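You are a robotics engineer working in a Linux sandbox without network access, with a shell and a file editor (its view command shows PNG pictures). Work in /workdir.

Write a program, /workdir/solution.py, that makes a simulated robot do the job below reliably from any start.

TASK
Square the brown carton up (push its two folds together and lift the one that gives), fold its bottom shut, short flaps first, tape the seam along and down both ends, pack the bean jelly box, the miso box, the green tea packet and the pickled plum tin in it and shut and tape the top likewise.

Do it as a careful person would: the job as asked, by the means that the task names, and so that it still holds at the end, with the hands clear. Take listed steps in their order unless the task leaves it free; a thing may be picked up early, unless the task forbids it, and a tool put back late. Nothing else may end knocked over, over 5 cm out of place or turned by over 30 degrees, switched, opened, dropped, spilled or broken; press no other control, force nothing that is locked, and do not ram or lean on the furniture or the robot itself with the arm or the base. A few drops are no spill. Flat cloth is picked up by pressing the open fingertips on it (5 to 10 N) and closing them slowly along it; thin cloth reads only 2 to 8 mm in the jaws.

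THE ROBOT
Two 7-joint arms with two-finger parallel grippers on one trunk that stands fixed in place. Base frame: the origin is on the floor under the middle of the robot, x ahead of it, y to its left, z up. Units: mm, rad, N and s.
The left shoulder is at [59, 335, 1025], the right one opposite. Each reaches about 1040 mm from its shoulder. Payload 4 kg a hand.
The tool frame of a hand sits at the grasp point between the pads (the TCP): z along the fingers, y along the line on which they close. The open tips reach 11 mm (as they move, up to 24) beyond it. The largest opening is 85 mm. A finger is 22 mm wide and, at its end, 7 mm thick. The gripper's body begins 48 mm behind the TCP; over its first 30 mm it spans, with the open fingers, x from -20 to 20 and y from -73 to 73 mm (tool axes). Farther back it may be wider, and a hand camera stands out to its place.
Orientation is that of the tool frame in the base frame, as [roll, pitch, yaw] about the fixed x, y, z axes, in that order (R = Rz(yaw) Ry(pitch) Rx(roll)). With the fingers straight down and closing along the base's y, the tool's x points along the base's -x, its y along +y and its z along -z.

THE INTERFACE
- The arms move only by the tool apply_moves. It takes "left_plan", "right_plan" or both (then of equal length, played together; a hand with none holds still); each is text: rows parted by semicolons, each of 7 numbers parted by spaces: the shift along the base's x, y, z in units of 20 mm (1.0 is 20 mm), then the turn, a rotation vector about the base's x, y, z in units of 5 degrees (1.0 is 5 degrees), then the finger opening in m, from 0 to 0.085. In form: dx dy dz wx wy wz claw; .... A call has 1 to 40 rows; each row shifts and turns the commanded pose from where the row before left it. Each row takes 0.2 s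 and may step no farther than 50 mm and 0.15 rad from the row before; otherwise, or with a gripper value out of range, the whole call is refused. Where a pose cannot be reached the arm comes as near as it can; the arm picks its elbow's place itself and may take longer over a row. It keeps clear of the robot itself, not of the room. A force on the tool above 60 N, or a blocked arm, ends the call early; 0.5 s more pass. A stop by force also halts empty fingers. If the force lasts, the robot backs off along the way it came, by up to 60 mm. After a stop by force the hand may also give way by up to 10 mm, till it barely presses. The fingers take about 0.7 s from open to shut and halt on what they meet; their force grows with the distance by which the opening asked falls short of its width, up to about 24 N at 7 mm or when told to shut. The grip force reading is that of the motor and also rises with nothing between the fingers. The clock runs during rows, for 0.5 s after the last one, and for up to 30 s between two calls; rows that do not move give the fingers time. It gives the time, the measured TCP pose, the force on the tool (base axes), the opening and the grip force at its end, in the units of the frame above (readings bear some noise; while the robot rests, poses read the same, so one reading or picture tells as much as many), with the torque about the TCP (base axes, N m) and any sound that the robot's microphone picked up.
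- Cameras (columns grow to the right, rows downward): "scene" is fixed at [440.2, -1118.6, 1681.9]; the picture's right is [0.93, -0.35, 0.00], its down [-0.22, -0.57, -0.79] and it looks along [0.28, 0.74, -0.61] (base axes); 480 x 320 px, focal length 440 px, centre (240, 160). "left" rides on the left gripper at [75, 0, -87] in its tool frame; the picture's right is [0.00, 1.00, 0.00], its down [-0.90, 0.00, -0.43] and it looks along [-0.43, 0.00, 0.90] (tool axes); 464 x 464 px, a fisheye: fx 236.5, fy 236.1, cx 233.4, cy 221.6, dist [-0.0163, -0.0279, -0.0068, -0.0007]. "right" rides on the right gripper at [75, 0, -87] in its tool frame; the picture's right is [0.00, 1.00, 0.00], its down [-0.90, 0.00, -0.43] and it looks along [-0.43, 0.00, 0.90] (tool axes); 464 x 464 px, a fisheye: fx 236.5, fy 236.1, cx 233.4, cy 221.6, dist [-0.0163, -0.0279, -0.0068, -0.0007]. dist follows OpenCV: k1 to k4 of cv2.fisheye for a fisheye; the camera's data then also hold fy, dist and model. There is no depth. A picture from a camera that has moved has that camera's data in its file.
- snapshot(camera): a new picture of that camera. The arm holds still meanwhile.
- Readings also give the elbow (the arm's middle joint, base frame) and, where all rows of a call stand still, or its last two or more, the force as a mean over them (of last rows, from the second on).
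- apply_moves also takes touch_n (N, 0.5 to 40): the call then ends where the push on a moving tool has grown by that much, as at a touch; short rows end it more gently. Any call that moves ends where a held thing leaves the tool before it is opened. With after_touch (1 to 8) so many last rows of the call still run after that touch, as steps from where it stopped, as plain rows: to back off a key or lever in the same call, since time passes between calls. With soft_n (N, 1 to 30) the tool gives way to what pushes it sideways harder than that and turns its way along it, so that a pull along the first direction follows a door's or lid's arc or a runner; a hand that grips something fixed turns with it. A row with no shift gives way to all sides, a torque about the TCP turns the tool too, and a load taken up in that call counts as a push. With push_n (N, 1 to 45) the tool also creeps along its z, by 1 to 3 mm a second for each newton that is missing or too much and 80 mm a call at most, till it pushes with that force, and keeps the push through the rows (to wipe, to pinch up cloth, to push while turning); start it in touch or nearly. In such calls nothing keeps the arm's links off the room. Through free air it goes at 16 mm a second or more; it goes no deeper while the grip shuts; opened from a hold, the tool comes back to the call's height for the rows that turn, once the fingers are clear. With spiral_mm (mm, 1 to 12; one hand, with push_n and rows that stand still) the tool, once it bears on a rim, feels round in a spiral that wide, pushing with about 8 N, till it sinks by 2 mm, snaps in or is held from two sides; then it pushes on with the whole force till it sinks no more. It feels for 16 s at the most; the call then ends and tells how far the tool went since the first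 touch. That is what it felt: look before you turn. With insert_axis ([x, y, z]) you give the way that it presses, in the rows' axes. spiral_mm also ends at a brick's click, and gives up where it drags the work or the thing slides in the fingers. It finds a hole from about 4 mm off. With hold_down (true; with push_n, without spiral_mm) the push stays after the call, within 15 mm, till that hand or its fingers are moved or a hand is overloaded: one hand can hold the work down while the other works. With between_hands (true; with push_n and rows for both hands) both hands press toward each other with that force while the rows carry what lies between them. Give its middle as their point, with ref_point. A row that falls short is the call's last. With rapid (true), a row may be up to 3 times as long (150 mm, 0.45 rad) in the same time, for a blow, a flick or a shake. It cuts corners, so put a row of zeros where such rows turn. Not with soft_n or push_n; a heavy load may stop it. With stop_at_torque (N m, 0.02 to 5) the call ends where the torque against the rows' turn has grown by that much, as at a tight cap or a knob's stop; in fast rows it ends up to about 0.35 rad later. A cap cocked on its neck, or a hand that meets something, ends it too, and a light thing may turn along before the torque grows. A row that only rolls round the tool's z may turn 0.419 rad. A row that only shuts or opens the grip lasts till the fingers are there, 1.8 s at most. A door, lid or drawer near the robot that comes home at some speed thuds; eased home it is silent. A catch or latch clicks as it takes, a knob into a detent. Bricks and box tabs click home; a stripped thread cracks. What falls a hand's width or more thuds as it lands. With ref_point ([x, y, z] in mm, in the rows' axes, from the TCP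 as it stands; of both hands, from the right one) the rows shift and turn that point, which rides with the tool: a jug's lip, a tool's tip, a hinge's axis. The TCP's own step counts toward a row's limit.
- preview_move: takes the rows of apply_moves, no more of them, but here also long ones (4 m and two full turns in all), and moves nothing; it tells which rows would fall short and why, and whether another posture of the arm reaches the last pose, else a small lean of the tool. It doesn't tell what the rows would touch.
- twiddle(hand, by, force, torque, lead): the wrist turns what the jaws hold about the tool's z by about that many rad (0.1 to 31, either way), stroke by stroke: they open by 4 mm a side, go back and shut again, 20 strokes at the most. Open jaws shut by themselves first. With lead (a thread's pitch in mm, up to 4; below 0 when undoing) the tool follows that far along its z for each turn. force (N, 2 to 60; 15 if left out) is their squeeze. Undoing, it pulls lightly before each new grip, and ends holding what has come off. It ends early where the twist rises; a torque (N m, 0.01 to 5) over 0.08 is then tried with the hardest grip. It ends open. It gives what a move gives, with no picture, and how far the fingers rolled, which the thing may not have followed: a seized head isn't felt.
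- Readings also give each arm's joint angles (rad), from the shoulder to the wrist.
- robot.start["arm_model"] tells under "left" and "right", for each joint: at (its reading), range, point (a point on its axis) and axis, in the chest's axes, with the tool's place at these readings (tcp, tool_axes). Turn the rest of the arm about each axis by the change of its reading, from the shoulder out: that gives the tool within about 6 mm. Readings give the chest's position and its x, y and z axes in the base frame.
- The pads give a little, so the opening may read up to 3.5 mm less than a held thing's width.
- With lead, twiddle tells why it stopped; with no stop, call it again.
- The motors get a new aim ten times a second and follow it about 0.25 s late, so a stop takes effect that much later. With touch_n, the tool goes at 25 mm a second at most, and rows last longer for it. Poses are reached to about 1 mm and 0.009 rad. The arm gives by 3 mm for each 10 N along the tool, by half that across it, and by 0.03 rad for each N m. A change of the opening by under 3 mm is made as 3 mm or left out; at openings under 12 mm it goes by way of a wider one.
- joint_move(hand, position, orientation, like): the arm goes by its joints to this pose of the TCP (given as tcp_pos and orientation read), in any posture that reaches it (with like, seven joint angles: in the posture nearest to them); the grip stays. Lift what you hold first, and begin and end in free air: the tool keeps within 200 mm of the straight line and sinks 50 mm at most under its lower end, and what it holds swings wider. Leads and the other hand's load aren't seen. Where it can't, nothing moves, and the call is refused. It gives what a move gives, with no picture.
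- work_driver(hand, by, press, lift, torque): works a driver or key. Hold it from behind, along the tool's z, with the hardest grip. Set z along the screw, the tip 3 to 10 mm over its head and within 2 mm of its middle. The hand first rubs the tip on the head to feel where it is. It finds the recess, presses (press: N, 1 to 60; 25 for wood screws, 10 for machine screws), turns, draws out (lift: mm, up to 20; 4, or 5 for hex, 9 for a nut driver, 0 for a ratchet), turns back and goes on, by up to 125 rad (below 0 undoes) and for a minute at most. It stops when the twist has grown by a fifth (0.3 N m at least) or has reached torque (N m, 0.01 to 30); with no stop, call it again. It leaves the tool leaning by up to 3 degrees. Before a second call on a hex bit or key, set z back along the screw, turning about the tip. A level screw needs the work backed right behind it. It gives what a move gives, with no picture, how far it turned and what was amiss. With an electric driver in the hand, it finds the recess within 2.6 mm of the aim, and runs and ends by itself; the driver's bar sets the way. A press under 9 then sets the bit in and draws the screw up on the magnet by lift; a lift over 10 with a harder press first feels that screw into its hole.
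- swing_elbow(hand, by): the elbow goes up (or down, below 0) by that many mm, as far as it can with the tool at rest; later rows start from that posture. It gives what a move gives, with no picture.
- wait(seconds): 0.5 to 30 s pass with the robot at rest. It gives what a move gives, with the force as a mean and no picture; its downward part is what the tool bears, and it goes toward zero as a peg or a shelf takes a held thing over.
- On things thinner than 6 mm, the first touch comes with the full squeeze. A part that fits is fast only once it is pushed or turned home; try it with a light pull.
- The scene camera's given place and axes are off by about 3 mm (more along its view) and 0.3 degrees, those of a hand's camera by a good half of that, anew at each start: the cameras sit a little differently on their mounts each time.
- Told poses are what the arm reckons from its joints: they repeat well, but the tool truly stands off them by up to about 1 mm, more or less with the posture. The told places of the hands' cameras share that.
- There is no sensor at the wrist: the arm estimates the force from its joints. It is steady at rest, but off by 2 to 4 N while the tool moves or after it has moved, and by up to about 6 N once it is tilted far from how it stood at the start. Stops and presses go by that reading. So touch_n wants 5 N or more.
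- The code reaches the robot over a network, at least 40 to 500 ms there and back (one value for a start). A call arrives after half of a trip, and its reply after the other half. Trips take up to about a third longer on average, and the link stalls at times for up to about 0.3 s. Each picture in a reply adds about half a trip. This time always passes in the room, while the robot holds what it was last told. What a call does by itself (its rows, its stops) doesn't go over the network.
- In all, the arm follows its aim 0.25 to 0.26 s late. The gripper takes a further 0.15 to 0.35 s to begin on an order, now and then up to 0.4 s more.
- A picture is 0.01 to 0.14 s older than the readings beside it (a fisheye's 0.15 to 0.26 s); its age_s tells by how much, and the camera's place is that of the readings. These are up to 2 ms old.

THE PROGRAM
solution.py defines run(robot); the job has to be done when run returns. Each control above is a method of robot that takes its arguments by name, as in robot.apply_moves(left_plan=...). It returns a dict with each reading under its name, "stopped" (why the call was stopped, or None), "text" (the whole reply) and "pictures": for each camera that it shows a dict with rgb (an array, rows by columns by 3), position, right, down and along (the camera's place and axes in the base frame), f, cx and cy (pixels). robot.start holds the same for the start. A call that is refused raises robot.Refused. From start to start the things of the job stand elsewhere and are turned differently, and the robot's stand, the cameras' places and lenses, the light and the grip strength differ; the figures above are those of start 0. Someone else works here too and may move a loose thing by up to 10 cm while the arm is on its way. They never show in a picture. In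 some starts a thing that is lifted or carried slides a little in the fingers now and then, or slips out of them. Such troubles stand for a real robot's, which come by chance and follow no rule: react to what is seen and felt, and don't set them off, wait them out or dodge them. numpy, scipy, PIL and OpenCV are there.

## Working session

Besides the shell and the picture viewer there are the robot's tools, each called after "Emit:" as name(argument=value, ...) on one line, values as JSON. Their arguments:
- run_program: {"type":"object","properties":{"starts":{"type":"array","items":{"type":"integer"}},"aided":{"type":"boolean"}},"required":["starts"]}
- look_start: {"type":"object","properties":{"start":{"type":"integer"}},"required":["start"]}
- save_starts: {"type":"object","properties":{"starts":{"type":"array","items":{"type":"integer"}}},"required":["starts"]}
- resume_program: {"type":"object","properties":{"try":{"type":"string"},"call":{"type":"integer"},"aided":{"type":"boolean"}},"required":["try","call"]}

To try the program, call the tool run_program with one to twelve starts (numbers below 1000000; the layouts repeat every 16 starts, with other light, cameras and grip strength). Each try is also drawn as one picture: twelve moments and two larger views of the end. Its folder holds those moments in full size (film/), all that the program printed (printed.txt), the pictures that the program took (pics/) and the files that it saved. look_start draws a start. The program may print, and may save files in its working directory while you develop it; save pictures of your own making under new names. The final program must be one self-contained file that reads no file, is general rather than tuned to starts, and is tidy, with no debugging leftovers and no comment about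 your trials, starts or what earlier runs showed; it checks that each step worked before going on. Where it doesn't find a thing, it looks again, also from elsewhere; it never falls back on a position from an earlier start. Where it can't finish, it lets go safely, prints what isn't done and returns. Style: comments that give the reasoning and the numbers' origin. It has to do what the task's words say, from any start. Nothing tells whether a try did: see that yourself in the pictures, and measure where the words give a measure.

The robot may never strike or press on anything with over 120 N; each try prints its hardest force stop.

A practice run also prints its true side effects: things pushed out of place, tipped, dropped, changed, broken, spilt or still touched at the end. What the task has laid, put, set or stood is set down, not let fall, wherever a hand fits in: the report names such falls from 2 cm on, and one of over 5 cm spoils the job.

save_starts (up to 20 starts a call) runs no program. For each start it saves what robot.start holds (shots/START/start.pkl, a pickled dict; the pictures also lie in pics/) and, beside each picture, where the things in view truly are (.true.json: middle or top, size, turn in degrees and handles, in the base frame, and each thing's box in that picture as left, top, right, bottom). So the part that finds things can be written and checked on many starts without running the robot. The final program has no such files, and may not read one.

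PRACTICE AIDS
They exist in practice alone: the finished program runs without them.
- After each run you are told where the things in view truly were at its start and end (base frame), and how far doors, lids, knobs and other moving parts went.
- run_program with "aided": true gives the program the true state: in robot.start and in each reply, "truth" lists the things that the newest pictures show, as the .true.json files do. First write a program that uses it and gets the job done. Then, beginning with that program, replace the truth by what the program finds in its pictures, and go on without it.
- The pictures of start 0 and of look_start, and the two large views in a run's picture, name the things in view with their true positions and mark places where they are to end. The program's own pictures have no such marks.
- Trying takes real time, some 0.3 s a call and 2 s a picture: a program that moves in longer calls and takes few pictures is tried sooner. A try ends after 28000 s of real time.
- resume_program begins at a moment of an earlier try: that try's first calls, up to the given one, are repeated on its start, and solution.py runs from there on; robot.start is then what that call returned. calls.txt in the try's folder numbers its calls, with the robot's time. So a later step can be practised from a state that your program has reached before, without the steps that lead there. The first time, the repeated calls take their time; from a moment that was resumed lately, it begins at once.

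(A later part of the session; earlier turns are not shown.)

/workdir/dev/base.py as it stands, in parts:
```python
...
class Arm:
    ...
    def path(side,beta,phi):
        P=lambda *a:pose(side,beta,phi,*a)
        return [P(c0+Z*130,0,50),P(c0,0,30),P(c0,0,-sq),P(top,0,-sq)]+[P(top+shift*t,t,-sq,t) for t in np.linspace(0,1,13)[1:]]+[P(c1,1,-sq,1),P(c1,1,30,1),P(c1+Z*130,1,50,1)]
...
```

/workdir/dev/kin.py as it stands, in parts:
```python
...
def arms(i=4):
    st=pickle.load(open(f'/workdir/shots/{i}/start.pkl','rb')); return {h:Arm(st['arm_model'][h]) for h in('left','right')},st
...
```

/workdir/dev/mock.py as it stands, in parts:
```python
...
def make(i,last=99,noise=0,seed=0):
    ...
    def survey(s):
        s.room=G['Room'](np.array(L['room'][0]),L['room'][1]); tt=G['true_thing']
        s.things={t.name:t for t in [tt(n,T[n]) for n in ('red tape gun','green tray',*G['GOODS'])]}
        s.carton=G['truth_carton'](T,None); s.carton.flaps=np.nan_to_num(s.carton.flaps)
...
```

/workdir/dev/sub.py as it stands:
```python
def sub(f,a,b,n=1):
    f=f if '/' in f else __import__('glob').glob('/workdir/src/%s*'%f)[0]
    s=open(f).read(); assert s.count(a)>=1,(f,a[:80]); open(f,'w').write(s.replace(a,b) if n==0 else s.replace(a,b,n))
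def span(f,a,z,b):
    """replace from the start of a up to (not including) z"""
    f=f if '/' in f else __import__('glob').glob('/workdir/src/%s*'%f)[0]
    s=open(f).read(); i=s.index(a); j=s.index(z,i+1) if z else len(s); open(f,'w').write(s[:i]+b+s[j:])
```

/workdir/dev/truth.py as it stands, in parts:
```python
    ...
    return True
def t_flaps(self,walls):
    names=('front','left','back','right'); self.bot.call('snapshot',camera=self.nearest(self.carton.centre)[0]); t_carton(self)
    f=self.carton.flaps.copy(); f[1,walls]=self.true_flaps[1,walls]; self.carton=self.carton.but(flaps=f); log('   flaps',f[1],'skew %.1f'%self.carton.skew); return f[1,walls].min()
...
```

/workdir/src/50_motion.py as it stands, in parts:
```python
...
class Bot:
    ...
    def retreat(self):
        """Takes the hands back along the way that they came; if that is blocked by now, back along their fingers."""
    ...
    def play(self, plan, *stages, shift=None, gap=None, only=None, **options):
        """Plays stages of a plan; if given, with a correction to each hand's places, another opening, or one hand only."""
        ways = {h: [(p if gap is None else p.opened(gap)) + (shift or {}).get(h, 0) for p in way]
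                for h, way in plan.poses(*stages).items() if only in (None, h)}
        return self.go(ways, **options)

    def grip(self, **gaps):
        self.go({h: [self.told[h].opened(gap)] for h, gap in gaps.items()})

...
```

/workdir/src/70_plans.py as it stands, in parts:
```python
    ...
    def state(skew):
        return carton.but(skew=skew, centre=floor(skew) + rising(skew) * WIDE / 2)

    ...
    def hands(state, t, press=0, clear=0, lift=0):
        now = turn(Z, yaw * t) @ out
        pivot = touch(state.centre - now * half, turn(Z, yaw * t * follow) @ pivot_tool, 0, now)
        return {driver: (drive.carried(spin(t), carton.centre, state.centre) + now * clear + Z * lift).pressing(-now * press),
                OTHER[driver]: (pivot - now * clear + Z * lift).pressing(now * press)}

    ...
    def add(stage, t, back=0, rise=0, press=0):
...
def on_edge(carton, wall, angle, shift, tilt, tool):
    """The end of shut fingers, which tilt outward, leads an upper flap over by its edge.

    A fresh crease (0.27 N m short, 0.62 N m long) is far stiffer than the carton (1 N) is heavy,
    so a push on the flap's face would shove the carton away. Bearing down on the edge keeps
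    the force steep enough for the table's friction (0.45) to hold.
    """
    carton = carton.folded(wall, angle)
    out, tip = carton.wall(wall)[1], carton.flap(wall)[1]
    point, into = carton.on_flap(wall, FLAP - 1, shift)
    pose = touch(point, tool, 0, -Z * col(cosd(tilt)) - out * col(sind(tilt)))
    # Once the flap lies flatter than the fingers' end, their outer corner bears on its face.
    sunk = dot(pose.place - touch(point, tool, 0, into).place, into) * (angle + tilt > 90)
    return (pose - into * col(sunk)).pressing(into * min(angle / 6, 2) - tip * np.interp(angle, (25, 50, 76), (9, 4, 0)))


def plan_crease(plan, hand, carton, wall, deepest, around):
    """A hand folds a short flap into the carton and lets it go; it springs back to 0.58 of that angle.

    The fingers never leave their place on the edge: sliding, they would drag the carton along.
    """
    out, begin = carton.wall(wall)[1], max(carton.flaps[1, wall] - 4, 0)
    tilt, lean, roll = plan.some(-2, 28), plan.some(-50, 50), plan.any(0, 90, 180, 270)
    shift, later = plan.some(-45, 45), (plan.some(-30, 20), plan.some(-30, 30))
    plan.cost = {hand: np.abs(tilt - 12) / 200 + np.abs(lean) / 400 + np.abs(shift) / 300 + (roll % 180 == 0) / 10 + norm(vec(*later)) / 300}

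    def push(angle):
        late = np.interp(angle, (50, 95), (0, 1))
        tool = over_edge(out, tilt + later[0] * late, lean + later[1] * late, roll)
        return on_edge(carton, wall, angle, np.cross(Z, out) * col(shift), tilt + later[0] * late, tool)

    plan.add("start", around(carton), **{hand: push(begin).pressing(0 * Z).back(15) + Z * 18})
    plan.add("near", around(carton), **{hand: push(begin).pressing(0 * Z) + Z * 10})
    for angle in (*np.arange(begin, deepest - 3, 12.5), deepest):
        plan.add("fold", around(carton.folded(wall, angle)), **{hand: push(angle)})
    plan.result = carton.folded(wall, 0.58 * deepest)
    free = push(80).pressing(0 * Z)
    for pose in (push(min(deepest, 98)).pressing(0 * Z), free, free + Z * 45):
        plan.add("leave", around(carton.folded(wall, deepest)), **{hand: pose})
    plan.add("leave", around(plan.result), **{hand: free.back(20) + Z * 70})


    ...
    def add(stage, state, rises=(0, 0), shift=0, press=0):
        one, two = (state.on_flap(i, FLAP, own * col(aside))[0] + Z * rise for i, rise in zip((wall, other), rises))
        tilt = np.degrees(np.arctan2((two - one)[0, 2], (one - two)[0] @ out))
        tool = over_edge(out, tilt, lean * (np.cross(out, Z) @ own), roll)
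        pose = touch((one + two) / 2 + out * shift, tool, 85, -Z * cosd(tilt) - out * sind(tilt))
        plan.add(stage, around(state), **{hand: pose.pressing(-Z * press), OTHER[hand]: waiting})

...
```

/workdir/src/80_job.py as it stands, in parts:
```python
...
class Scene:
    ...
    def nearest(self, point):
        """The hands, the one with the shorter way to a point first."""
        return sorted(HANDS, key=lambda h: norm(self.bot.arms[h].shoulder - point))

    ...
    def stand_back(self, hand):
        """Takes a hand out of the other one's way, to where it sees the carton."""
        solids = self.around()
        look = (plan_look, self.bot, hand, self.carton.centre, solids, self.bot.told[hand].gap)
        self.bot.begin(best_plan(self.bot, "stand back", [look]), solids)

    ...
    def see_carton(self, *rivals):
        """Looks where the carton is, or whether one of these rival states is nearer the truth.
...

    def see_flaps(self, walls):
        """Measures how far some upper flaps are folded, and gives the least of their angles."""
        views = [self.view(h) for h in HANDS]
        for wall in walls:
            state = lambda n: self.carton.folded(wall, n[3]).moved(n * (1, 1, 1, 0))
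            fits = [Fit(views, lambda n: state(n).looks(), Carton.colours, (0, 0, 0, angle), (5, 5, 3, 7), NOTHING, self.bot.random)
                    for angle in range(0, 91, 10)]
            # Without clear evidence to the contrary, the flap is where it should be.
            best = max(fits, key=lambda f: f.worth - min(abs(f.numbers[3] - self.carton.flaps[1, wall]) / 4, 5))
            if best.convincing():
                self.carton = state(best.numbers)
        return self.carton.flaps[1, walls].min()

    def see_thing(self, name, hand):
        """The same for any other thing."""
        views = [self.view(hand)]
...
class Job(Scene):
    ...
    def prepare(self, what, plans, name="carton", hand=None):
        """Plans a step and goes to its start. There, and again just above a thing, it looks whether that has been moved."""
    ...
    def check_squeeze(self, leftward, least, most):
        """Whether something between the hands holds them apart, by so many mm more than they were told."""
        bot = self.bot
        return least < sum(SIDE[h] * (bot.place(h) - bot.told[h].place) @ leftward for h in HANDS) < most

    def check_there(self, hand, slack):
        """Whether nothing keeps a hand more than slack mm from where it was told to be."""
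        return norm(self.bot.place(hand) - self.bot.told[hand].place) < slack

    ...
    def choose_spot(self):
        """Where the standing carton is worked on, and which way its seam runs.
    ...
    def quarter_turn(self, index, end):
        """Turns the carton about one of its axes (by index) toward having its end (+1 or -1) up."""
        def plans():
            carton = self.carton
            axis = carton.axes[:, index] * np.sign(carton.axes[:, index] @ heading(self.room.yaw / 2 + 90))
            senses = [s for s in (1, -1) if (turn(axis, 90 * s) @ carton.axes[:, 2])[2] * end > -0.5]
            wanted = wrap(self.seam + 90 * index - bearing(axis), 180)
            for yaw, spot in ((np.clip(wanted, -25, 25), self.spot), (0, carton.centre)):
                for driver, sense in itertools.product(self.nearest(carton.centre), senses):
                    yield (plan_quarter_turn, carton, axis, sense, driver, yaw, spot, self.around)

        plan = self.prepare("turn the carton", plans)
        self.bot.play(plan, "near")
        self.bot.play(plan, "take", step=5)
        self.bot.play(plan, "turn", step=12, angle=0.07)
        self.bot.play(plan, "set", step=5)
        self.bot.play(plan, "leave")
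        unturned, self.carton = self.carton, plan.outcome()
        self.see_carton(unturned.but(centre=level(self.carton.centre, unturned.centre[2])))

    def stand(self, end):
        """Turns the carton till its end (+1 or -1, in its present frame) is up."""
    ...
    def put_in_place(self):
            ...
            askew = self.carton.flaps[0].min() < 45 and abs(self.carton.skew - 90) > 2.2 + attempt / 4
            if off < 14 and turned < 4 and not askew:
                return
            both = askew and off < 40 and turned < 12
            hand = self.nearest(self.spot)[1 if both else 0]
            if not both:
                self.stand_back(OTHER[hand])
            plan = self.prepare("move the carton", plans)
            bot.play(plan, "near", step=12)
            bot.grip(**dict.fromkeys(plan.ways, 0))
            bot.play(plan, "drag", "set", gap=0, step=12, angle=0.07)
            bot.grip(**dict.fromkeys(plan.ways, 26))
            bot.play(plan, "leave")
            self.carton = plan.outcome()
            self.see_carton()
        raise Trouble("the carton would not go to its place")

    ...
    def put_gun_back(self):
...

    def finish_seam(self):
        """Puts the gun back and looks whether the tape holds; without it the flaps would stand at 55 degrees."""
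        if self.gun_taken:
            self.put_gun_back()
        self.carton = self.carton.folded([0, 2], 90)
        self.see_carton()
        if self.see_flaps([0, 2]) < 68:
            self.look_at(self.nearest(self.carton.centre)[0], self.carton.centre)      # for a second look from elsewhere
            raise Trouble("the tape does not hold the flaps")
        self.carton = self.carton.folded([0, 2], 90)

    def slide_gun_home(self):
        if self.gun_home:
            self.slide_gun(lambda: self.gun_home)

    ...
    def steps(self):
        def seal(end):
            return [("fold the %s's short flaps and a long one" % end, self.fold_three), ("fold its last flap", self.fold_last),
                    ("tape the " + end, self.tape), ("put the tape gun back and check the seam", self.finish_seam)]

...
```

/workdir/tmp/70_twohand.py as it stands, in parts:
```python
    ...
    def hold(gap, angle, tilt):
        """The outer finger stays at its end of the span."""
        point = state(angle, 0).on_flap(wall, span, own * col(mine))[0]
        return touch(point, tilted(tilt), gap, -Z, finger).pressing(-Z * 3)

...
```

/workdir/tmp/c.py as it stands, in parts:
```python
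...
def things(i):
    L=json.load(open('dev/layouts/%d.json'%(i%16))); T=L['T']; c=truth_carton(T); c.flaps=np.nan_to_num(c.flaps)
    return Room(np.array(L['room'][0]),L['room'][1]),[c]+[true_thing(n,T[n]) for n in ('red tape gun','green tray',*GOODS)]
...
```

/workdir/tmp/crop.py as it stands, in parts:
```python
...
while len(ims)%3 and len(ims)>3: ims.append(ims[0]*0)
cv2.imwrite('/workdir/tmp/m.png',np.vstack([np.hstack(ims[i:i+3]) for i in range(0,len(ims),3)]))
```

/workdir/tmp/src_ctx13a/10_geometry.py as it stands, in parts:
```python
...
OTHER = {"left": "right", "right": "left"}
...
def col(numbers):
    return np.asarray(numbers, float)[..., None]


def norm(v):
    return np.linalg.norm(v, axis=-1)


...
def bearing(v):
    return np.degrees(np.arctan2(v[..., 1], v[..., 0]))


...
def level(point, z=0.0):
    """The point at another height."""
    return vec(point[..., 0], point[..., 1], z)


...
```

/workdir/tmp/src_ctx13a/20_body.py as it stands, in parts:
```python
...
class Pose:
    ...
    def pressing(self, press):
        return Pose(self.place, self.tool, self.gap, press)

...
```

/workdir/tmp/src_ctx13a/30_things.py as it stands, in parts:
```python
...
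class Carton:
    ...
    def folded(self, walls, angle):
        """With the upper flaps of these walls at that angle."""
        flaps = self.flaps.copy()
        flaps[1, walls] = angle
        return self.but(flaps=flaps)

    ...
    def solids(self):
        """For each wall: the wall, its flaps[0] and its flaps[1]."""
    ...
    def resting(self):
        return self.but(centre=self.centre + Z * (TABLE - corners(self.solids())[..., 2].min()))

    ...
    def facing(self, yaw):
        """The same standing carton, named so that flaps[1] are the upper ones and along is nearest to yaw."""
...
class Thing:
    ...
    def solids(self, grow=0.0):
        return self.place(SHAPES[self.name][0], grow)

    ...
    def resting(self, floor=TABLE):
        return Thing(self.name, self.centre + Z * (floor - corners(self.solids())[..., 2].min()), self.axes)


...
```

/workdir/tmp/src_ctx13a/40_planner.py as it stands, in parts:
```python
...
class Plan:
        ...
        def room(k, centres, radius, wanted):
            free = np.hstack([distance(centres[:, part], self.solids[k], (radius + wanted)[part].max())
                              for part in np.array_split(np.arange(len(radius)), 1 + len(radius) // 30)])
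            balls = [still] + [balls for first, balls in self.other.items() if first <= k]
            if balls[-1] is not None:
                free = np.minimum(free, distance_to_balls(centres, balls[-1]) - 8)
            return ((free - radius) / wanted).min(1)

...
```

```bash
cd /workdir; sed -n 175,254p src/60_vision.py; sed -n 135,238p src/40_planner.py; cat dev/spots.py
```

```text
            pixels, seen = view.shows(points[use] + self.OFFSETS[:, None, None] * sideways)
            normal = unit(pixels[41] - pixels[39])
            steep = norm(sum(view.sample(slope, pixels) * normal[:, k:k + 1] for k, slope in enumerate(view.slopes)))
            mark = steep ** 2 / (steep ** 2 + 0.015 ** 2) * seen * (steep > np.roll(steep, 1, 0)) * (steep >= np.roll(steep, -1, 0))
            for side, own, beside in ((-1, colours[0][real], colours[1][real]), (1, colours[1][real], colours[0][real])):
                like = view.likeness(pixels + normal * side * 2.5, np.where(own == "none", beside, own))
                mark *= np.where(own == "none", 1 - 0.5 * like, 0.25 + 0.75 * like)
            slopes.append(dot(shifts[:, use], sideways))
            marks.append(mark.T)
        return np.hstack(slopes), np.vstack(marks)


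def likely_places(views, solids, colours, centre, reach, swing, random, count):
    """Distinct shifts (up to reach) and turns about centre (up to swing) that fill the blocks' outline, and no more, with their colours."""
    areas, size = solids[:, 12] * solids[:, 13], norm(level(corners(solids) - centre)).mean() / 2
    which = random.choice(len(solids), 200, p=areas / areas.sum())
    points = on_blocks(solids, which, (solids[which, 12:] + size / 2) * random.uniform(-1, 1, (200, 3)))
    hits = [view.cast(points, solids)[:2] for view in views]
    expected = [(np.where(far < 1e4, 1, -1), np.array(colours)[np.where(far < 1e4, first, which)]) for far, first in hits]

    def rate(moves, some=200):
        placed = centre + level(moves)[:, None] + (points[:some] - centre) @ flip(turn(Z, moves[:, 2]))
        return sum((seen * (view.likeness(pixels, colour[:some]) - 0.5)) @ sign[:some]
                   for view, (sign, colour) in zip(views, expected) for pixels, seen in [view.shows(placed)])

    moves = random.uniform(-1, 1, (4000, 3)) * (reach, reach, swing)
    rates, chosen = rate(moves, 70), []
    for _ in range(count):
        best = moves[rates.argmax()]
        rates[norm((moves - best) * (1, 1, np.radians(size))) < 0.7 * size] = -np.inf
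        for step in size / np.array([4, 6, 10, 16]):
            tries = best + np.vstack([0 * Z, random.normal(0, step, (40, 3)) * (1, 1, np.degrees(1 / size))])
            best = tries[rate(tries).argmax()]
        chosen.append(best)
    return chosen


def find(views, guesses, others, reach, swing, random):
    """The thing that suits the pictures best, and its fit: one of the guesses, shifted up to reach and turned up to swing."""
    def fit(guess, numbers):
        found = Fit(views, lambda n: guess.moved(n).looks(), guess.colours, numbers, (8, 8, 5, 3), others, random)
        return guess.moved(found.numbers), found

    tried = []
    for guess in guesses:
        moves = likely_places(views, guess.looks(), guess.colours, guess.centre, reach, swing, random, 6)
        tried += [fit(guess, (*move, 0)) for move in [0 * Z] + moves]
    # A second fit starts with the right edges in sight, and is no longer drawn toward a poor start.
    expected, *rivals = (fit(thing, np.zeros(4)) for thing, _ in tried[:1] + sorted(tried[1:], key=lambda t: -t[1].worth)[:3])
    rival = max(rivals, key=lambda t: t[1].worth)
    return expected if expected[1].worth > 0.87 * rival[1].worth else rival


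def find_room(views):
    """The table's front edge and its end at the side wall.

    The wood is a warmer colour than floor and wall, so in a view from above the two lines are
    those, square to each other, across which the warmth rises the most.
    """
    step, best = 5, (0, None)
    grid = vec(*np.meshgrid(np.arange(-300, 1500, step), np.arange(-1200, 1200, step), indexing="ij"), TABLE)
    rise, count = 0, 0
    for view in views:
        pixels, seen = view.project(grid)
        colour = cv2.GaussianBlur(view.sample(view.rgb, pixels), (0, 0), 1) + 8
        seen = cv2.erode(seen.astype(np.uint8), np.ones((7, 7)))
        warmth = np.clip(np.log(colour[..., 0] / colour[..., 2]), 0.2, 0.65)
        rise, count = rise + np.stack(np.gradient(warmth), -1) * col(seen), count + seen
    rise = (rise / col(np.maximum(count, 1))).astype(np.float32)
    depth, left = np.meshgrid(np.arange(300, 1250, step), np.arange(-800, 900, step), indexing="ij")
    for yaw in np.arange(-60, 60.1, 1.0):
        deep, leftward = heading(yaw)[:2], heading(yaw + 90)[:2]
        cells = (col(depth) * deep + col(left) * leftward - grid[0, 0, :2]) / step
        turned = cv2.remap(rise, cells[..., ::-1].astype(np.float32), None, cv2.INTER_LINEAR)
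        front = np.clip(turned @ deep, -0.03, 0.03)[:80].sum(1)
        row = front.argmax()
        wall = np.clip(-turned @ leftward, -0.03, 0.03)[row:row + 150, 200:].sum(0)
        if front[row] + wall.max() > best[0]:
            best = front[row] + wall.max(), Room(heading(yaw) * depth[row, 0] + heading(yaw + 90) * left[0, 200 + wall.argmax()], yaw)
    return best[1]
            if not lists[-1]:
                return self
        bodies = {}

        def body(hand, entry):
            if id(entry) not in bodies:
                bodies[id(entry)] = [bot.arms[hand].body(q[None], pose.gap) for q, pose in zip(entry[3], self.ways[hand])]
            return bodies[id(entry)]

        def apart(a, b):
            # The robot itself refuses to bring its two arms nearer than about 8 mm.
            return min(((cdist(p[0], q[0]) - s[:, :1] - t[:, 0] - 8) / np.maximum(s[:, 1:], t[:, 1])).min()
                       for (p, s), (q, t) in zip(body(hands[0], a), body(hands[1], b)))

        # Sets in the order of their own merit, till none can be among the best in spite of the room between the arms.
        ranking = []
        for entries in sorted(itertools.product(*lists), key=lambda es: -min(e[1] for e in es) - np.mean([e[0] for e in es]))[:900]:
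            bonus, score = np.mean([e[0] for e in entries]), min(e[1] for e in entries)
            if len(ranking) > 5 and score + bonus <= ranking[5][0]:
                break
            score = min(score, apart(*entries)) if len(hands) == 2 else score
            ranking = sorted(ranking + [(score + bonus, score, entries)], key=lambda r: -r[0])[:6]
        self.merit, self.score, entries = ranking[0]
        self.best, self.joints = ({h: e[i] for h, e in zip(hands, entries)} for i in (2, 3))
        self.elite = [e[2] for _, _, entries in ranking for e in entries]
        return self


def best_plan(bot, what, options, enough=GOOD):
    """The plan of the first of these options, each (fill, arguments...), that is good; or else the best."""
    best = None
    for fill, *arguments in options:
        plan = Plan(fill, arguments, bot.random, 500).choose(bot)
        for spread, hopeless in ((0.25, -5), (0.18, -2), (0.12, -0.8), (0.1, 0), (0.06, 0.15)):
            if hopeless < plan.score < enough + spread:
                plan = max(plan, Plan(fill, arguments, bot.random, 150, plan, spread).choose(bot), key=lambda p: p.merit)
        if best is None or plan.score > best.score:
            best = plan
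        if plan.score >= enough:
            break
    if best is None or best.score < PASSABLE:
        raise NoWay("no way to " + what)
    return best


def plan_aside(plan, hand, pose, solids, other):
    """A pose some way off that is clear of the other arm's balls."""
    shift = vec(plan.some(-150, 100), SIDE[hand] * plan.some(0, 250), plan.some(0, 150))
    plan.other[0], plan.cost = other, {hand: norm(shift) / 1000}
    plan.add("aside", solids, **{hand: pose + shift})


def find_route(arm, start, goal, gap, solids, other, seed):
    """Postures from start to goal between which the joints can turn evenly, clear of everything."""
    def clearance(q):
        centres, sizes = arm.body(q, gap)
        free = np.minimum(distance(centres, solids, 100), distance_to_balls(centres, other)) - sizes[:, 0]
        own = norm(centres[:, :3, None] - centres[:, None, len(LINKS)::3]).min((1, 2)) - 75
        place, _, points, _ = arm.forward(q)
        return np.column_stack([free[:, :len(LINKS)].min(1), free[:, len(LINKS):].min(1), own,
                                arm.elbow_rise(points) - 10, 15 * arm.spare(points, place)])

    random, ends = np.random.default_rng(seed), clearance(np.array([start, goal]))
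    centres, sizes = arm.body(goal[None], gap)
    if (distance_to_balls(centres, other) - sizes[:, 0]).min() < 8:
        return None     # the other arm has to go first
    if len(arm.load) and start[5] * goal[5] < 0:
        # With a load, joint_move seldom takes a wrist through straight. Rows do, if it bends in the elbow's plane.
        for k in range(300):
            passage = np.tile((start + goal) / 2 + random.normal(0, 0.1 + k / 500, 7), (18, 1))
            passage[:, 4], passage[:, 5] = 0, np.sign(start[5]) * np.linspace(BENT, -BENT, 18)
            if clearance(passage).min() > 40 and arm.ease(passage, True).min() >= 1 and passage[0, 3] > 0.9:
                legs = [find_route(arm, a, b, gap, solids, other, seed) for a, b in ((start, passage[0]), (passage[-1], goal))]
                return legs[0] + legs[1] if all(legs) else None
        return None

    def advance(a, b):
        """The last free posture on the way from a to b."""
        q = np.linspace(a, b, int(np.abs(b - a).max() / 0.05) + 2)
        # 30 mm all round, but near either end no more than there is at that end.
        wanted = np.minimum(30, np.min([room - 4 + 25 * col(norm(q - end)) for room, end in zip(ends, (start, goal))], 0))
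        blocked = np.flatnonzero((clearance(q) < wanted).any(1))
        return q[max(blocked[0] - 2, 0)] if len(blocked) else b

    # Two trees of free ways grow from both ends till they meet; a branch is a list of postures.
    trees = [[start]], [[goal]]
    low, high = np.maximum(arm.low + 0.15, (-9, 0.15, -9, 0.5, -9, -9, -9)), arm.high - 0.15
    for k in range(1200):
        target, branches = np.clip((start, goal)[k % 2] + random.normal(0, min(k / 40, 1), 7) * random.uniform(), low, high), {}
        if len(arm.load):
            target[5] = np.copysign(max(abs(target[5]), BENT), start[5])
        for side in (k % 2, 1 - k % 2):
            nearest = min(trees[side], key=lambda branch: norm(branch[-1] - target))
            reached, wanted = advance(nearest[-1], target), target
            branches[side], target = nearest + [reached], reached
            trees[side].append(branches[side])
        if reached is wanted:
            route, short = branches[0] + branches[1][::-1], [start]
            while len(route) > 1:
                skip = next((i for i in range(len(route) - 1, 1, -1) if advance(route[0], route[i]) is route[i]), 1)
                route = route[skip:]
                short.append(route[0])
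            return short
    return None
"""plan scores for steps 5..7 at given spots: spots.py name 'python list of (layout,x,y,seam,seed)' (x None = own choice)"""
import sys,os; sys.path.insert(0,'/workdir/dev'); os.environ['STAND']='1'
from mock import *
def one(a):
    i,x,y,seam,seed=a[:5]; last=a[5] if len(a)>5 else 7; G,r=make(i,99); t=time.time(); job=G['Job'](r); job.bot.random=np.random.default_rng(seed); job.survey(); job.choose_spot()
    if x is not None: job.spot,job.seam=np.array([x,y,740.]),seam
    job.carton=G['Carton'](job.spot,G['turn'](G['Z'],job.seam),90).resting(); out=[]; draws=''
    try:
        for k,f in ((5,job.fold_three),(6,job.fold_last),(7,job.tape)):
            if k>last: break
            f()
            if k==5:
                p=next(iter(job.folds.values())); hp=next(iter(job.folds)); ho=G['OTHER'][hp]
                draws=hp[0]+' '+' '.join('%.2f'%d[p.best[hp]] for d in p.draws[:6])+' | '+' '.join('%.2f'%d[p.best[ho]] for d in p.draws[6:9])
    except G['Trouble'] as e: out.append(str(e))
    L=G['LOG']; sc=[l.split()[1][0]+l.split()[3][0]+re.search(r'=(\d\.\d\d)',l).group(1)+('*' if l.count(' 0.')+l.count(' -')+l.count(' reach')+l.count(' 1.')>1 else '') for l in L if l.startswith(' plan')]
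    why=[l.strip()[5:150] for l in L if 'why' in l]
    return '%2d %4.0f %4.0f %3.0f s%d | %s %s | %s (%.0fs)'%(i,*job.spot[:2],job.seam,seed,' '.join(sc),' '.join(out),draws,time.time()-t)+''.join('\n        '+w for w in why[-2:])
if __name__=='__main__':
    from multiprocessing import Pool
    with open('/workdir/tmp/%s.txt'%sys.argv[1],'w') as f:
        for s in Pool(2).imap(one,eval(sys.argv[2])): f.write(s+'\n'); f.flush()
```

```bash
cd /workdir; grep -B4 "FAILED.*does not hold" runs/06[0-5]*/log.txt | cut -c1-230 | head -30; grep -h "see_flaps" runs/065*/log.txt | awk '{print $NF}' | tr '\n' ' '
```

```text
runs/065_start401/log.txt- plan put the tape gun back =1.00 1.00 1s ['r az-168 ln28']
runs/065_start401/log.txt-   grip call 408 place [-49.3 -18.   11.4] slant 63 stayed True centre err [ 2.  1. -8.]
runs/065_start401/log.txt-   !!see_flaps carton call 417 moved 0mm 0deg err [-1 -1  1] 0deg skew 87.4/87.7 flaps [[90, 90, 90, 90], [89, 90, 27, 90]]/[[90, 90, 90, 90], [90, 90, 90, 90]] 0.51/86/14.6
runs/065_start401/log.txt- plan look =1.00 1.00 0s ['r az-108 ln17']
runs/065_start401/log.txt:FAILED 18 put the tape gun back and check the seam call 419 Trouble('the tape does not hold the flaps') 
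runs/065_start401/log.txt-PRINT As I went to put the tape gun back and check the seam: the tape does not hold the flaps.
runs/065_start401/log.txt-== 18 put the tape gun back and check the seam  call 419  t=1125 AGAIN
runs/065_start401/log.txt-   !!see_flaps carton call 423 moved 2mm 0deg err [0 1 1] 1deg skew 87.2/87.7 flaps [[90, 90, 90, 90], [61, 90, 62, 90]]/[[90, 90, 90, 90], [90, 90, 90, 90]] 0.55/75/35.8
runs/065_start401/log.txt- plan look =1.00 1.00 0s ['r az-126 ln13']
runs/065_start401/log.txt:FAILED 18 put the tape gun back and check the seam call 424 Trouble('the tape does not hold the flaps') 
runs/065_start401/log.txt-PRINT As I went to put the tape gun back and check the seam: the tape does not hold the flaps.
runs/065_start401/log.txt-== 18 put the tape gun back and check the seam  call 424  t=1133 AGAIN
runs/065_start401/log.txt-   !!see_flaps carton call 428 moved 1mm 0deg err [-1 -1  1] 0deg skew 87.4/87.7 flaps [[90, 90, 90, 90], [88, 90, 61, 90]]/[[90, 90, 90, 90], [90, 90, 90, 90]] 0.53/74/35.7
runs/065_start401/log.txt- plan look =1.00 1.00 0s ['r az-114 ln9']
runs/065_start401/log.txt:FAILED 18 put the tape gun back and check the seam call 429 Trouble('the tape does not hold the flaps') 
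runs/065_start401/log.txt-PRINT As I went to put the tape gun back and check the seam: the tape does not hold the flaps.
runs/065_start401/log.txt-== 18 put the tape gun back and check the seam  call 429  t=1139 AGAIN
runs/065_start401/log.txt-   !!see_flaps carton call 433 moved 1mm 1deg err [-1  0  1] 0deg skew 87.2/87.7 flaps [[90, 90, 90, 90], [62, 90, 59, 90]]/[[90, 90, 90, 90], [90, 90, 90, 90]] 0.57/72/32.6
runs/065_start401/log.txt- plan look =1.00 1.00 0s ['r az-117 ln15']
runs/065_start401/log.txt:FAILED 18 put the tape gun back and check the seam call 434 Trouble('the tape does not hold the flaps') 
--
runs/065_start407/log.txt- plan put the tape gun back =1.00 1.00 1s ['r az179 ln38']
runs/065_start407/log.txt-   grip call 466 place [-53.5 -18.   -0.4] slant 52 stayed True centre err [-2.  0. -2.]
runs/065_start407/log.txt-   !!see_flaps carton call 475 moved 1mm 0deg err [-1 -1  1] 1deg skew 85.7/87.4 flaps [[90, 90, 90, 90], [64, 90, 25, 90]]/[[90, 90, 90, 90], [90, 90, 90, 90]] 0.45/63/14.5
runs/065_start407/log.txt- plan look =1.00 1.00 0s ['r az-173 ln19']
runs/065_start407/log.txt:FAILED 18 put the tape gun back and check the seam call 476 Trouble('the tape does not hold the flaps') 
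--
runs/065_start415/log.txt- plan put the tape gun back =1.00 1.00 4s ['r az179 ln38']
runs/065_start415/log.txt-   grip call 174 place [-54.3 -18.   -1.3] slant 50 stayed True centre err [ 0.  2. -1.]
runs/065_start415/log.txt-   !!see_flaps carton call 183 moved 1mm 0deg err [1 2 0] 0deg skew 91.4/92.4 flaps [[0, 0, 0, 0], [73, 90, 42, 90]]/[[2, 0, 0, 0], [90, 90, 90, 90]] 0.61/88/12.8
0.52/140/71.3 0.50/111/37.2 0.68/61/12.0 0.62/105/36.5 0.57/146/68.4 0.51/86/14.6 0.55/75/35.8 0.53/74/35.7 0.57/72/32.6 0.49/134/89.9 0.57/124/58.8 0.78/68/12.4 0.57/134/68.9 0.58/157/53.6 0.58/67/12.2 0.60/200/110.7 0.67/193/81.3 0.58/80/15.3 0.60/161/73.9 0.56/153/54.8 0.48/60/13.0 0.63/223/71.6 0.56/188/79.5 0.74/64/12.2 0.47/101/39.1 0.57/175/64.1 0.43/112/55.2 0.55/178/69.9 0.68/71/12.1 0.57/126/41.4 0.57/181/78.8 0.45/63/14.5 0.58/81/34.1 0.64/158/43.2 0.68/248/74.0 0.46/78/27.6 0.57/154/61.0 0.51/119/41.8 0.60/138/36.1 0.64/160/64.5 0.61/224/78.8 0.71/137/51.1 0.67/206/87.6 0.61/88/12.8 0.68/111/43.4 0.69/113/43.3 
```

```bash
cd /workdir; cat > tmp/e5.py <<'EOF'
import sys; sys.path.insert(0,'/workdir/dev')
from sub import *
sub('70','''    so a push on the flap's face would shove the carton away. Bearing down on the edge keeps
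    the force steep enough for the table's friction (0.45) to hold.
''','''    so a push on the flap's face would shove the carton away. Bearing down on the edge keeps
    the force steep enough for the table's friction (0.45) to hold; too much of it, once a
    short flap slants, would tip the carton outward.
''')
sub('70','''    return (pose - into * col(sunk)).pressing(into * min(angle / 6, 2) - tip * np.interp(angle, (25, 50, 76), (9, 4, 0)))''',
'''    bearing_down = np.interp(angle, (10, 25, 50, 76), (9, 6.5, 3, 0) if wall % 2 else (9, 9, 4, 0))
    return (pose - into * col(sunk)).pressing(into * min(angle / 6, 2) - tip * bearing_down)''')
sub('70','''    for angle in (*np.arange(begin, deepest - 3, 12.5), deepest):
        plan.add("fold", around''','''    for angle in (*np.arange(begin, deepest - 3, 12.5), deepest):
        plan.add("fold" if angle > begin else "edge", around''')
sub('80','''            bot.play(plan, "near")
            bot.play(plan, "fold", step=6, angle=0.06)
            if self.check_there(hands[0], 9):
''','''            bot.play(plan, "near")
            bot.play(plan, "edge", step=4)
            if self.carton.flaps[1, wall] < 10 and self.check_there(hands[0], 3):
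                bot.retreat()       # the fingers have gone down beside the edge
                self.see_flaps([wall])
                continue
            bot.play(plan, "fold", step=6, angle=0.06)
            if self.check_there(hands[0], 9):
''')
sub('80','''    def see_flaps(self, walls):
        """Measures how far some upper flaps are folded, and gives the least of their angles."""
''','''    def see_flaps(self, walls, searched=False):
        """Measures how far some upper flaps are folded."""
''')
sub('80','''                self.carton = state(best.numbers)
        return self.carton.flaps[1, walls].min()
''','''                self.carton = state(best.numbers)
            elif not searched:      # the whole carton may have slid
                self.see_carton(self.carton.folded(walls, 10))
                return self.see_flaps(walls, True)
''')
span('80','    def finish_seam','    def slide_gun_home','''    def finish_seam(self):
        if self.gun_taken:
            self.put_gun_back()
        self.see_carton()

''')
sub('80','("put the tape gun back and check the seam", self.finish_seam)','("put the tape gun back", self.finish_seam)')
span('80','        bot = self.bot\n        for attempt in range(5):\n            self.carton = self.carton.facing','            bot.play(plan, "near", step=12)\n            bot.grip(**dict','''        bot, leeway = self.bot, 2.2 + 2 * (self.carton.flaps[1, [1, 3]].min() > 45)     # from 5 degrees on, short flaps bind
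        for attempt in range(5):
            self.carton = self.carton.facing(self.seam)
            off, turned = norm(level(self.carton.centre - self.spot)), abs(bearing(self.carton.axes[:, 0]) - self.seam)
            askew = self.carton.flaps[0].min() < 45 and abs(self.carton.skew - 90) > leeway + attempt / 4
            if off < 14 and turned < 4 and not askew:
                return
            both = askew and off < 40 and turned < 12
            hand = self.nearest(self.spot)[1 if both else 0]
            if not both:
                self.stand_back(OTHER[hand])
            try:
                plan = self.prepare("move the carton", plans)
            except NoWay:
                if not both:
                    raise
                leeway = np.inf     # only one hand reaches an upright flap: the flaps will have to square it as they go in
                continue
''')
EOF
python3 tmp/e5.py; sed -i 's/def t_flaps(self,walls):/def t_flaps(self,walls,*a):/' dev/truth.py; cat dev/mock.py | head -70; grep -n "def folded" -A8 src/30_things.py; grep -n "def near" -A5 src/*.py; sed -n '/^def plan_pack/,$p' src/70_plans.py
```

```text
import sys,json,pickle,glob,re,time,os; sys.path.insert(0,'/workdir/dev'); os.environ['OMP_NUM_THREADS']=os.environ['OPENBLAS_NUM_THREADS']='1'
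import numpy as np, build
from scipy.spatial.transform import Rotation as Rot
def make(i,last=99,noise=0,seed=0):
    G={}; exec(compile(build.dev(last,verbose=False,mock=True),'sol','exec'),G); st=pickle.load(open(f'/workdir/shots/{i}/start.pkl','rb')); rng=np.random.default_rng(seed)
    class R:
        class Refused(Exception): pass
        def __init__(s):
            s.start=st; s.arm={h:G['Arm'](st,h) for h in G['HANDS']}; s.q={h:np.array(st[h+'_joint angles']) for h in s.arm}; s.g={h:85 for h in s.arm}; s.t=0
            s.cmd={h:(np.array(st[h+'_tcp_pos']),Rot.from_euler('xyz',st[h+'_orientation']).as_matrix()) for h in s.arm}
        def out(s):
            o=dict(text='',stopped=None,clock=s.t)
            for h in s.arm: o.update({h+'_tcp_pos':s.cmd[h][0],h+'_orientation':Rot.from_matrix(s.cmd[h][1]).as_euler('xyz'),h+'_finger_gap':s.g[h],h+'_force':[0,0,0],h+'_joint angles':s.q[h],h+'_finger_force':0})
            return o
        def apply_moves(s,**k):
            for h in s.arm:
                if h+'_plan' in k:
                    rows=np.array([[float(x) for x in r.split()] for r in k[h+'_plan'].split(';')])
                    for r in rows:
                        s.cmd[h]=(s.cmd[h][0]+r[:3]*20,Rot.from_rotvec(np.radians(r[3:6]*5)).as_matrix()@s.cmd[h][1]); s.g[h]=max(r[6]*1000,20*(h in G['JOB'][0].bot.carrying))
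                        s.q[h]=s.arm[h].track(s.q[h][None],*s.cmd[h],2)[0][0]
            s.t+=len(rows)*.2+.8; return s.out()
        def wait(s,seconds): s.t+=seconds; return s.out()
        def joint_move(s,hand,position,orientation,like):
            s.q[hand]=np.array(like); s.cmd[hand]=(np.array(position),Rot.from_euler('xyz',orientation).as_matrix()); s.t+=3.3; return s.out()
    J=G['Job']; L=json.load(open(f'/workdir/dev/layouts/{i}.json')); T=L['T']
    def survey(s):
        s.room=G['Room'](np.array(L['room'][0]),L['room'][1]); tt=G['true_thing']
        s.things={t.name:t for t in [tt(n,T[n]) for n in ('red tape gun','green tray',*G['GOODS'])]}
        s.carton=G['truth_carton'](T,None); s.carton.flaps=np.nan_to_num(s.carton.flaps)
    J.survey=survey
    if os.environ.get('STAND'):
        def stand(s): s.carton=G['Carton'](s.spot,G['turn'](G['Z'],s.seam),90).resting()
        J.square=stand; qt=J.quarter_turn; J.quarter_turn=lambda s,i,e=None:qt(s,i,e) if i else None
    for n in dir(J):
        if n.startswith('see_'): setattr(J,n,lambda s,*a,**k:90 if 0 else True)
        if n.startswith('check_'): setattr(J,n,lambda s,*a,**k:True)
    J.see_flaps=lambda s,w:s.carton.flaps[1,w].min()
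    return G,R()
def one(a):
    i,last=a; G,r=make(i,last); t=time.time(); G['run'](r); open(f'/workdir/tmp/mock{i}.txt','w').write('\n'.join(G['LOG'])+'\n'); L=G['LOG']
    sc=[];k=None
    for l in L:
        if l.startswith('=='): k=l.split()[1]
        if l.startswith(' plan'):
            v=float(re.search(r'=(\d\.\d\d)',l).group(1))
            if v<.65: sc.append('%s:%s=%.2f'%(k,l.split()[1],v))
    f=max([n for n,l in enumerate(L) if 'PLAN FAIL' in l],default=None); sc+=['SLID']*sum('plan slide' in l for l in L)
    return '%2d %s %s | %s (%.0fs)'%(i,next((l.strip() for l in L if 'spot' in l),''),' '.join(sc),L[-1][:700],time.time()-t)+(''.join('\n     '+l[:250] for l in L[f:-1]) if f and 'no way' in L[-1] or "get at" in L[-1] else '')
if __name__=='__main__':
    from multiprocessing import Pool
    ids=[int(x) for x in sys.argv[1].split(',')] if sys.argv[1]!='all' else range(16); last=int(sys.argv[2]) if len(sys.argv)>2 else 99
    for s in Pool(2).imap(one,[(i,last) for i in ids]): print(s,flush=True)
31:    def folded(self, walls, angle):
32-        """With the upper flaps of these walls at that angle."""
33-        flaps = self.flaps.copy()
34-        flaps[1, walls] = angle
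35-        return self.but(flaps=flaps)
36-
37-    def wall(self, i):
38-        """The middle of a wall's inner face, its outward direction, and half its length and height."""
39-        along, across, _ = self.axes.T
src/30_things.py:161:def near(one, other, mm=8, degrees=4):
src/30_things.py-162-    return norm(one.centre - other.centre) < mm and np.degrees(norm(rotvec(one.axes @ other.axes.T))) < degrees
src/30_things.py-163-
src/30_things.py-164-
src/30_things.py-165-class Room:
src/30_things.py-166-    """The table by its front left corner, where it meets the side wall, and the way into its depth."""
--
src/80_job.py:32:    def nearest(self, point):
src/80_job.py-33-        """The hands, the one with the shorter way to a point first."""
src/80_job.py-34-        return sorted(HANDS, key=lambda h: norm(self.bot.arms[h].shoulder - point))
src/80_job.py-35-
src/80_job.py-36-    def view(self, hand):
src/80_job.py-37-        self.bot.call("snapshot", camera=hand)
--
src/80_job.py:518:        def nearer():
src/80_job.py-519-            home.append(self.things[GUN])
src/80_job.py-520-            return home[-1].turned(np.eye(3), home[-1].centre + excess()[0] * (excess()[1] + 15))
src/80_job.py-521-
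src/80_job.py-522-        bot, grip, home = self.bot, gun_grip(), []
src/80_job.py-523-        if excess()[1] > 0:
def plan_pack(plan, hand, thing, carton, foot, solids_at_tray, solids):
    """A hand takes a thing by its long sides and stands it in the carton with the middle of its foot at foot."""
    size, lengthwise = thing.outline()
    round_ = thing.name == TIN and abs(thing.axes[2, 2]) > 0.7
    along, across, _ = carton.axes.T
    gap = size[1] + 18
    lean = plan.some(-16, 32)
    # In the thing's frame: the hand leans along its length, farther if the camera is on the upper side.
    tool = aim(180, lean)
    tips = vec(plan.some(-10, 10) * (thing.name != TIN), 0, size[2] / 2 - min(22, size[2] - 11))
    local = Pose(tips - tool[..., 2] * tip_reach(size[1]), tool, gap)
    yaw = lengthwise + (plan.some(-180, 180) if round_ else plan.any(0, 180))
    take = local.carried(turn(Z, yaw), 0 * Z, thing.centre)
    final = bearing(along) + plan.any(0, 180) + plan.some(-4, 4)
    centre = foot + Z * size[2] / 2
    put = local.carried(turn(Z, final), 0 * Z, centre)
    plan.cost = {hand: np.abs(lean) / 200 + np.abs(tips[:, 0]) / 100 + np.abs(wrap(final - bearing(along), 180)) / 60}

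    over = carton.centre[2] + HIGH / 2 + FLAP + size[2] / 2 + 22
    start, end = level(thing.centre, over), level(centre, over)
    swing = wrap(final - yaw) + 360 * plan.any(0, 0, 0, -1, 1)
    swing = np.where(np.abs(swing) > 250, wrap(swing), swing)
    tilt = turn(np.cross(Z, heading(plan.some(0, 360))), plan.some(0, 16))  # aloft it may tilt, for reach
    plan.add("start", solids_at_tray, **{hand: take + Z * 110})
    plan.add("hover", solids_at_tray, **{hand: take + Z * 48})
    plan.add("near", solids_at_tray, **{hand: take})
    plan.add("lift", solids_at_tray, **{hand: take + Z * 45})
    for t in np.linspace(0, 1, 5):
        aloft = local.carried(tilt @ turn(Z, yaw + swing * t), 0 * Z, start + (end - start) * t)
        plan.add("carry", solids, **{hand: aloft.opened(size[1])})
    plan.add("in", solids, **{hand: put.opened(size[1]) + Z * (over - centre[2] - 55)})
    plan.add("in", solids, **{hand: put.opened(size[1]) + Z * 45})
    plan.add("down", solids, **{hand: put.opened(size[1] + 9)})
    plan.add("leave", solids, **{hand: put.opened(size[1] + 9) + Z * (over - centre[2] - 55)})
    plan.add("leave", solids, **{hand: aloft.opened(size[1] + 9)})
    plan.result = thing.turned(turn(Z, bearing(along) - lengthwise), centre)
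```

```bash
cd /workdir; awk -v a=4 -v b=6 '/^==/{k=$2} k>=a&&k<=b' runs/065_start411/log.txt | sed -E 's/[0-9.>-]*>[0-9.>-]*//g' | cut -c1-250 | head -32; awk -v a=11 -v b=11 '/^==/{k=$2} k>=a&&k<=b' runs/065_start415/log.txt | cut -c1-250 | head -8; grep spot runs/065_start41[01]/log.txt
```

```text
== 4 put it in place  call 49  t=242
 plan move the carton =1.00 1.00 6s ['l az145 ln6']
   63   287 drag+set  L e[0 0 1] F[-1  1 -2] g4 
   see_carton carton call 67 moved 6mm 0deg err [ 0 -2  0] 0deg skew 90.9/91.7 0.54/168/66.4
== 5 fold the bottom's short flaps and a long one  call 67  t=290
 plan fold a short flap =0.76   8s ['l az-116 ln29']
   77   329 fold      L e[0 0 1] F[1 2 2] g0 
   see_flaps carton call 81 moved 3mm 1deg err [2 0 0] 1deg skew 90.9/91.8 0.51/119/41.8
 plan fold a short flap =1.00 1.00 1s ['l az94 ln21']
   88   363 fold      L e[0 0 1] F[-3  2  1] g0 
   see_flaps carton call 92 moved 2mm 0deg err [ 0 -2  0] 1deg skew 90.9/92.1 0.60/138/36.1
 PLAN FAIL fold a long flap ['', '']
      why: -0.02 apart fold13 [   0    0 -165]-[  7  55 -63] ; 0.34 l reach catch3 ; 0.62 l ease catch3[ 0.1  1.1 -0.7  0.4 -2.3 -1.9  1.9]
      why: 0.25 apart fold13 [   0    0 -205]-[  58   34 -152] ; 0.96 l fold10 [ -7 -46   7] s22
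FAILED 5 fold the bottom's short flaps and a long one call 92 NoWay('no way to fold a long flap') 
PRINT As I went to fold the bottom's short flaps and a long one: no way to fold a long flap.
== 5 fold the bottom's short flaps and a long one  call 94  t=420 AGAIN
 PLAN FAIL fold a long flap ['', '']
      why: 0.13 apart fold13 [   0    0 -205]-[  58   34 -152] ; 0.26 l reach catch3 ; 0.66 l ease catch3[ 0.1  1.1 -0.5  0.4 -2.4 -1.9  1.9]
      why: -0.03 apart fold13 [   0    0 -165]-[-42 -15 -93] ; 0.94 l fold10 [ -7 -46   7] s22 ; 0.96 r ease fold13[ 0.9  1.  -0.2  0.8  1.1  1.1  2.6]
FAILED 5 fold the bottom's short flaps and a long one call 94 NoWay('no way to fold a long flap') 
PRINT As I went to fold the bottom's short flaps and a long one: no way to fold a long flap.
== 5 fold the bottom's short flaps and a long one  call 94  t=420 AGAIN
 PLAN FAIL fold a long flap ['', '']
      why: -0.28 apart fold14 [   0    0 -205]-[  58   34 -152] ; 0.34 l reach catch3 ; 0.70 l ease catch3[ 0.1  1.1 -0.6  0.4 -2.3 -1.9  1.9]
      why: -0.13 apart fold13 [   0    0 -165]-[  7  55 -63] ; 0.95 l fold10 [ -7 -46   7] s22
FAILED 5 fold the bottom's short flaps and a long one call 94 NoWay('no way to fold a long flap') 
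PRINT As I went to fold the bottom's short flaps and a long one: no way to fold a long flap.
== 5 fold the bottom's short flaps and a long one  call 94  t=420 AGAIN
 PLAN FAIL fold a long flap ['', '']
      why: -0.49 apart fold13 [   0    0 -165]-[  7  55 -63] ; 0.44 l reach catch3 ; 0.81 l ease catch3[ 0.1  1.1 -0.5  0.5 -2.4 -1.9  1.9]
      why: -0.49 apart fold13 [   0    0 -165]-[ 87  12 -91] ; 0.93 l span6 [ -7 -46   7] s22
== 11 pack the bean jelly box  call 225  t=662
      unconvincing bean jelly box call 229 0.56/12/0.8 err [ 5 -6  0] 18deg tilt 0
 PLAN FAIL pack the bean jelly box ['0.25>0.25>0.25>0.28>0.28>0.27']
      why: 0.27 l near4 [  6 -38 -20] s24 ; 0.28 l reach in25 ; 0.35 l ease leave35[ 0.8  1.1  0.4  0.5 -0.4  1.3 -2.9]
FAILED 11 pack the bean jelly box call 229 NoWay('no way to pack the bean jelly box') 
PRINT As I went to pack the bean jelly box: no way to pack the bean jelly box.
== 11 pack the bean jelly box  call 229  t=674 AGAIN
 PLAN FAIL pack the bean jelly box ['0.24>0.22>0.25>0.26>0.26>0.27']
runs/065_start410/log.txt:   spot [602.  219.5 740. ] -30.0
runs/065_start411/log.txt:   spot [651.5 253.8 740. ] -30.0
```

```bash
cd /workdir; cat > tmp/spotmap.py <<'EOF'
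import sys,os; sys.path.insert(0,'/workdir/dev'); os.environ['STAND']='1'
from mock import *
import cv2
ims=[]
for i in (10,11,13):
    G,r=make(i,99); job=G['Job'](r); job.survey(); job.choose_spot()
    im=np.full((560,520,3),255,np.uint8); P=lambda p:(int(330-p[1]*.4),int(500-p[0]*.4))
    def draw(sol,c):
        for q in G['corners'](sol): cv2.polylines(im,[cv2.convexHull(np.array([P(p) for p in q]))],True,c,1)
    draw(job.room.table,(0,120,200)); draw(job.room.rest,(120,120,120))
    for t in job.things.values(): draw(t.solids(),(0,160,0))
    draw(G['Carton'](job.spot,G['turn'](G['Z'],job.seam),90).resting().solids(),(0,0,255))
    for h in G['HANDS']: cv2.circle(im,P(job.bot.arms[h].shoulder),4,(0,0,0),-1); cv2.circle(im,P(job.bot.arms[h].shoulder),int(800*.4),(255,200,200),1)
    cv2.putText(im,'%d %s %d'%(i,job.spot[:2].round(),job.seam),(5,15),0,.5,(0,0,0)); ims.append(im)
cv2.imwrite('/workdir/tmp/m.png',np.hstack(ims))
EOF
python3 tmp/spotmap.py
```

```text
(no output)
```

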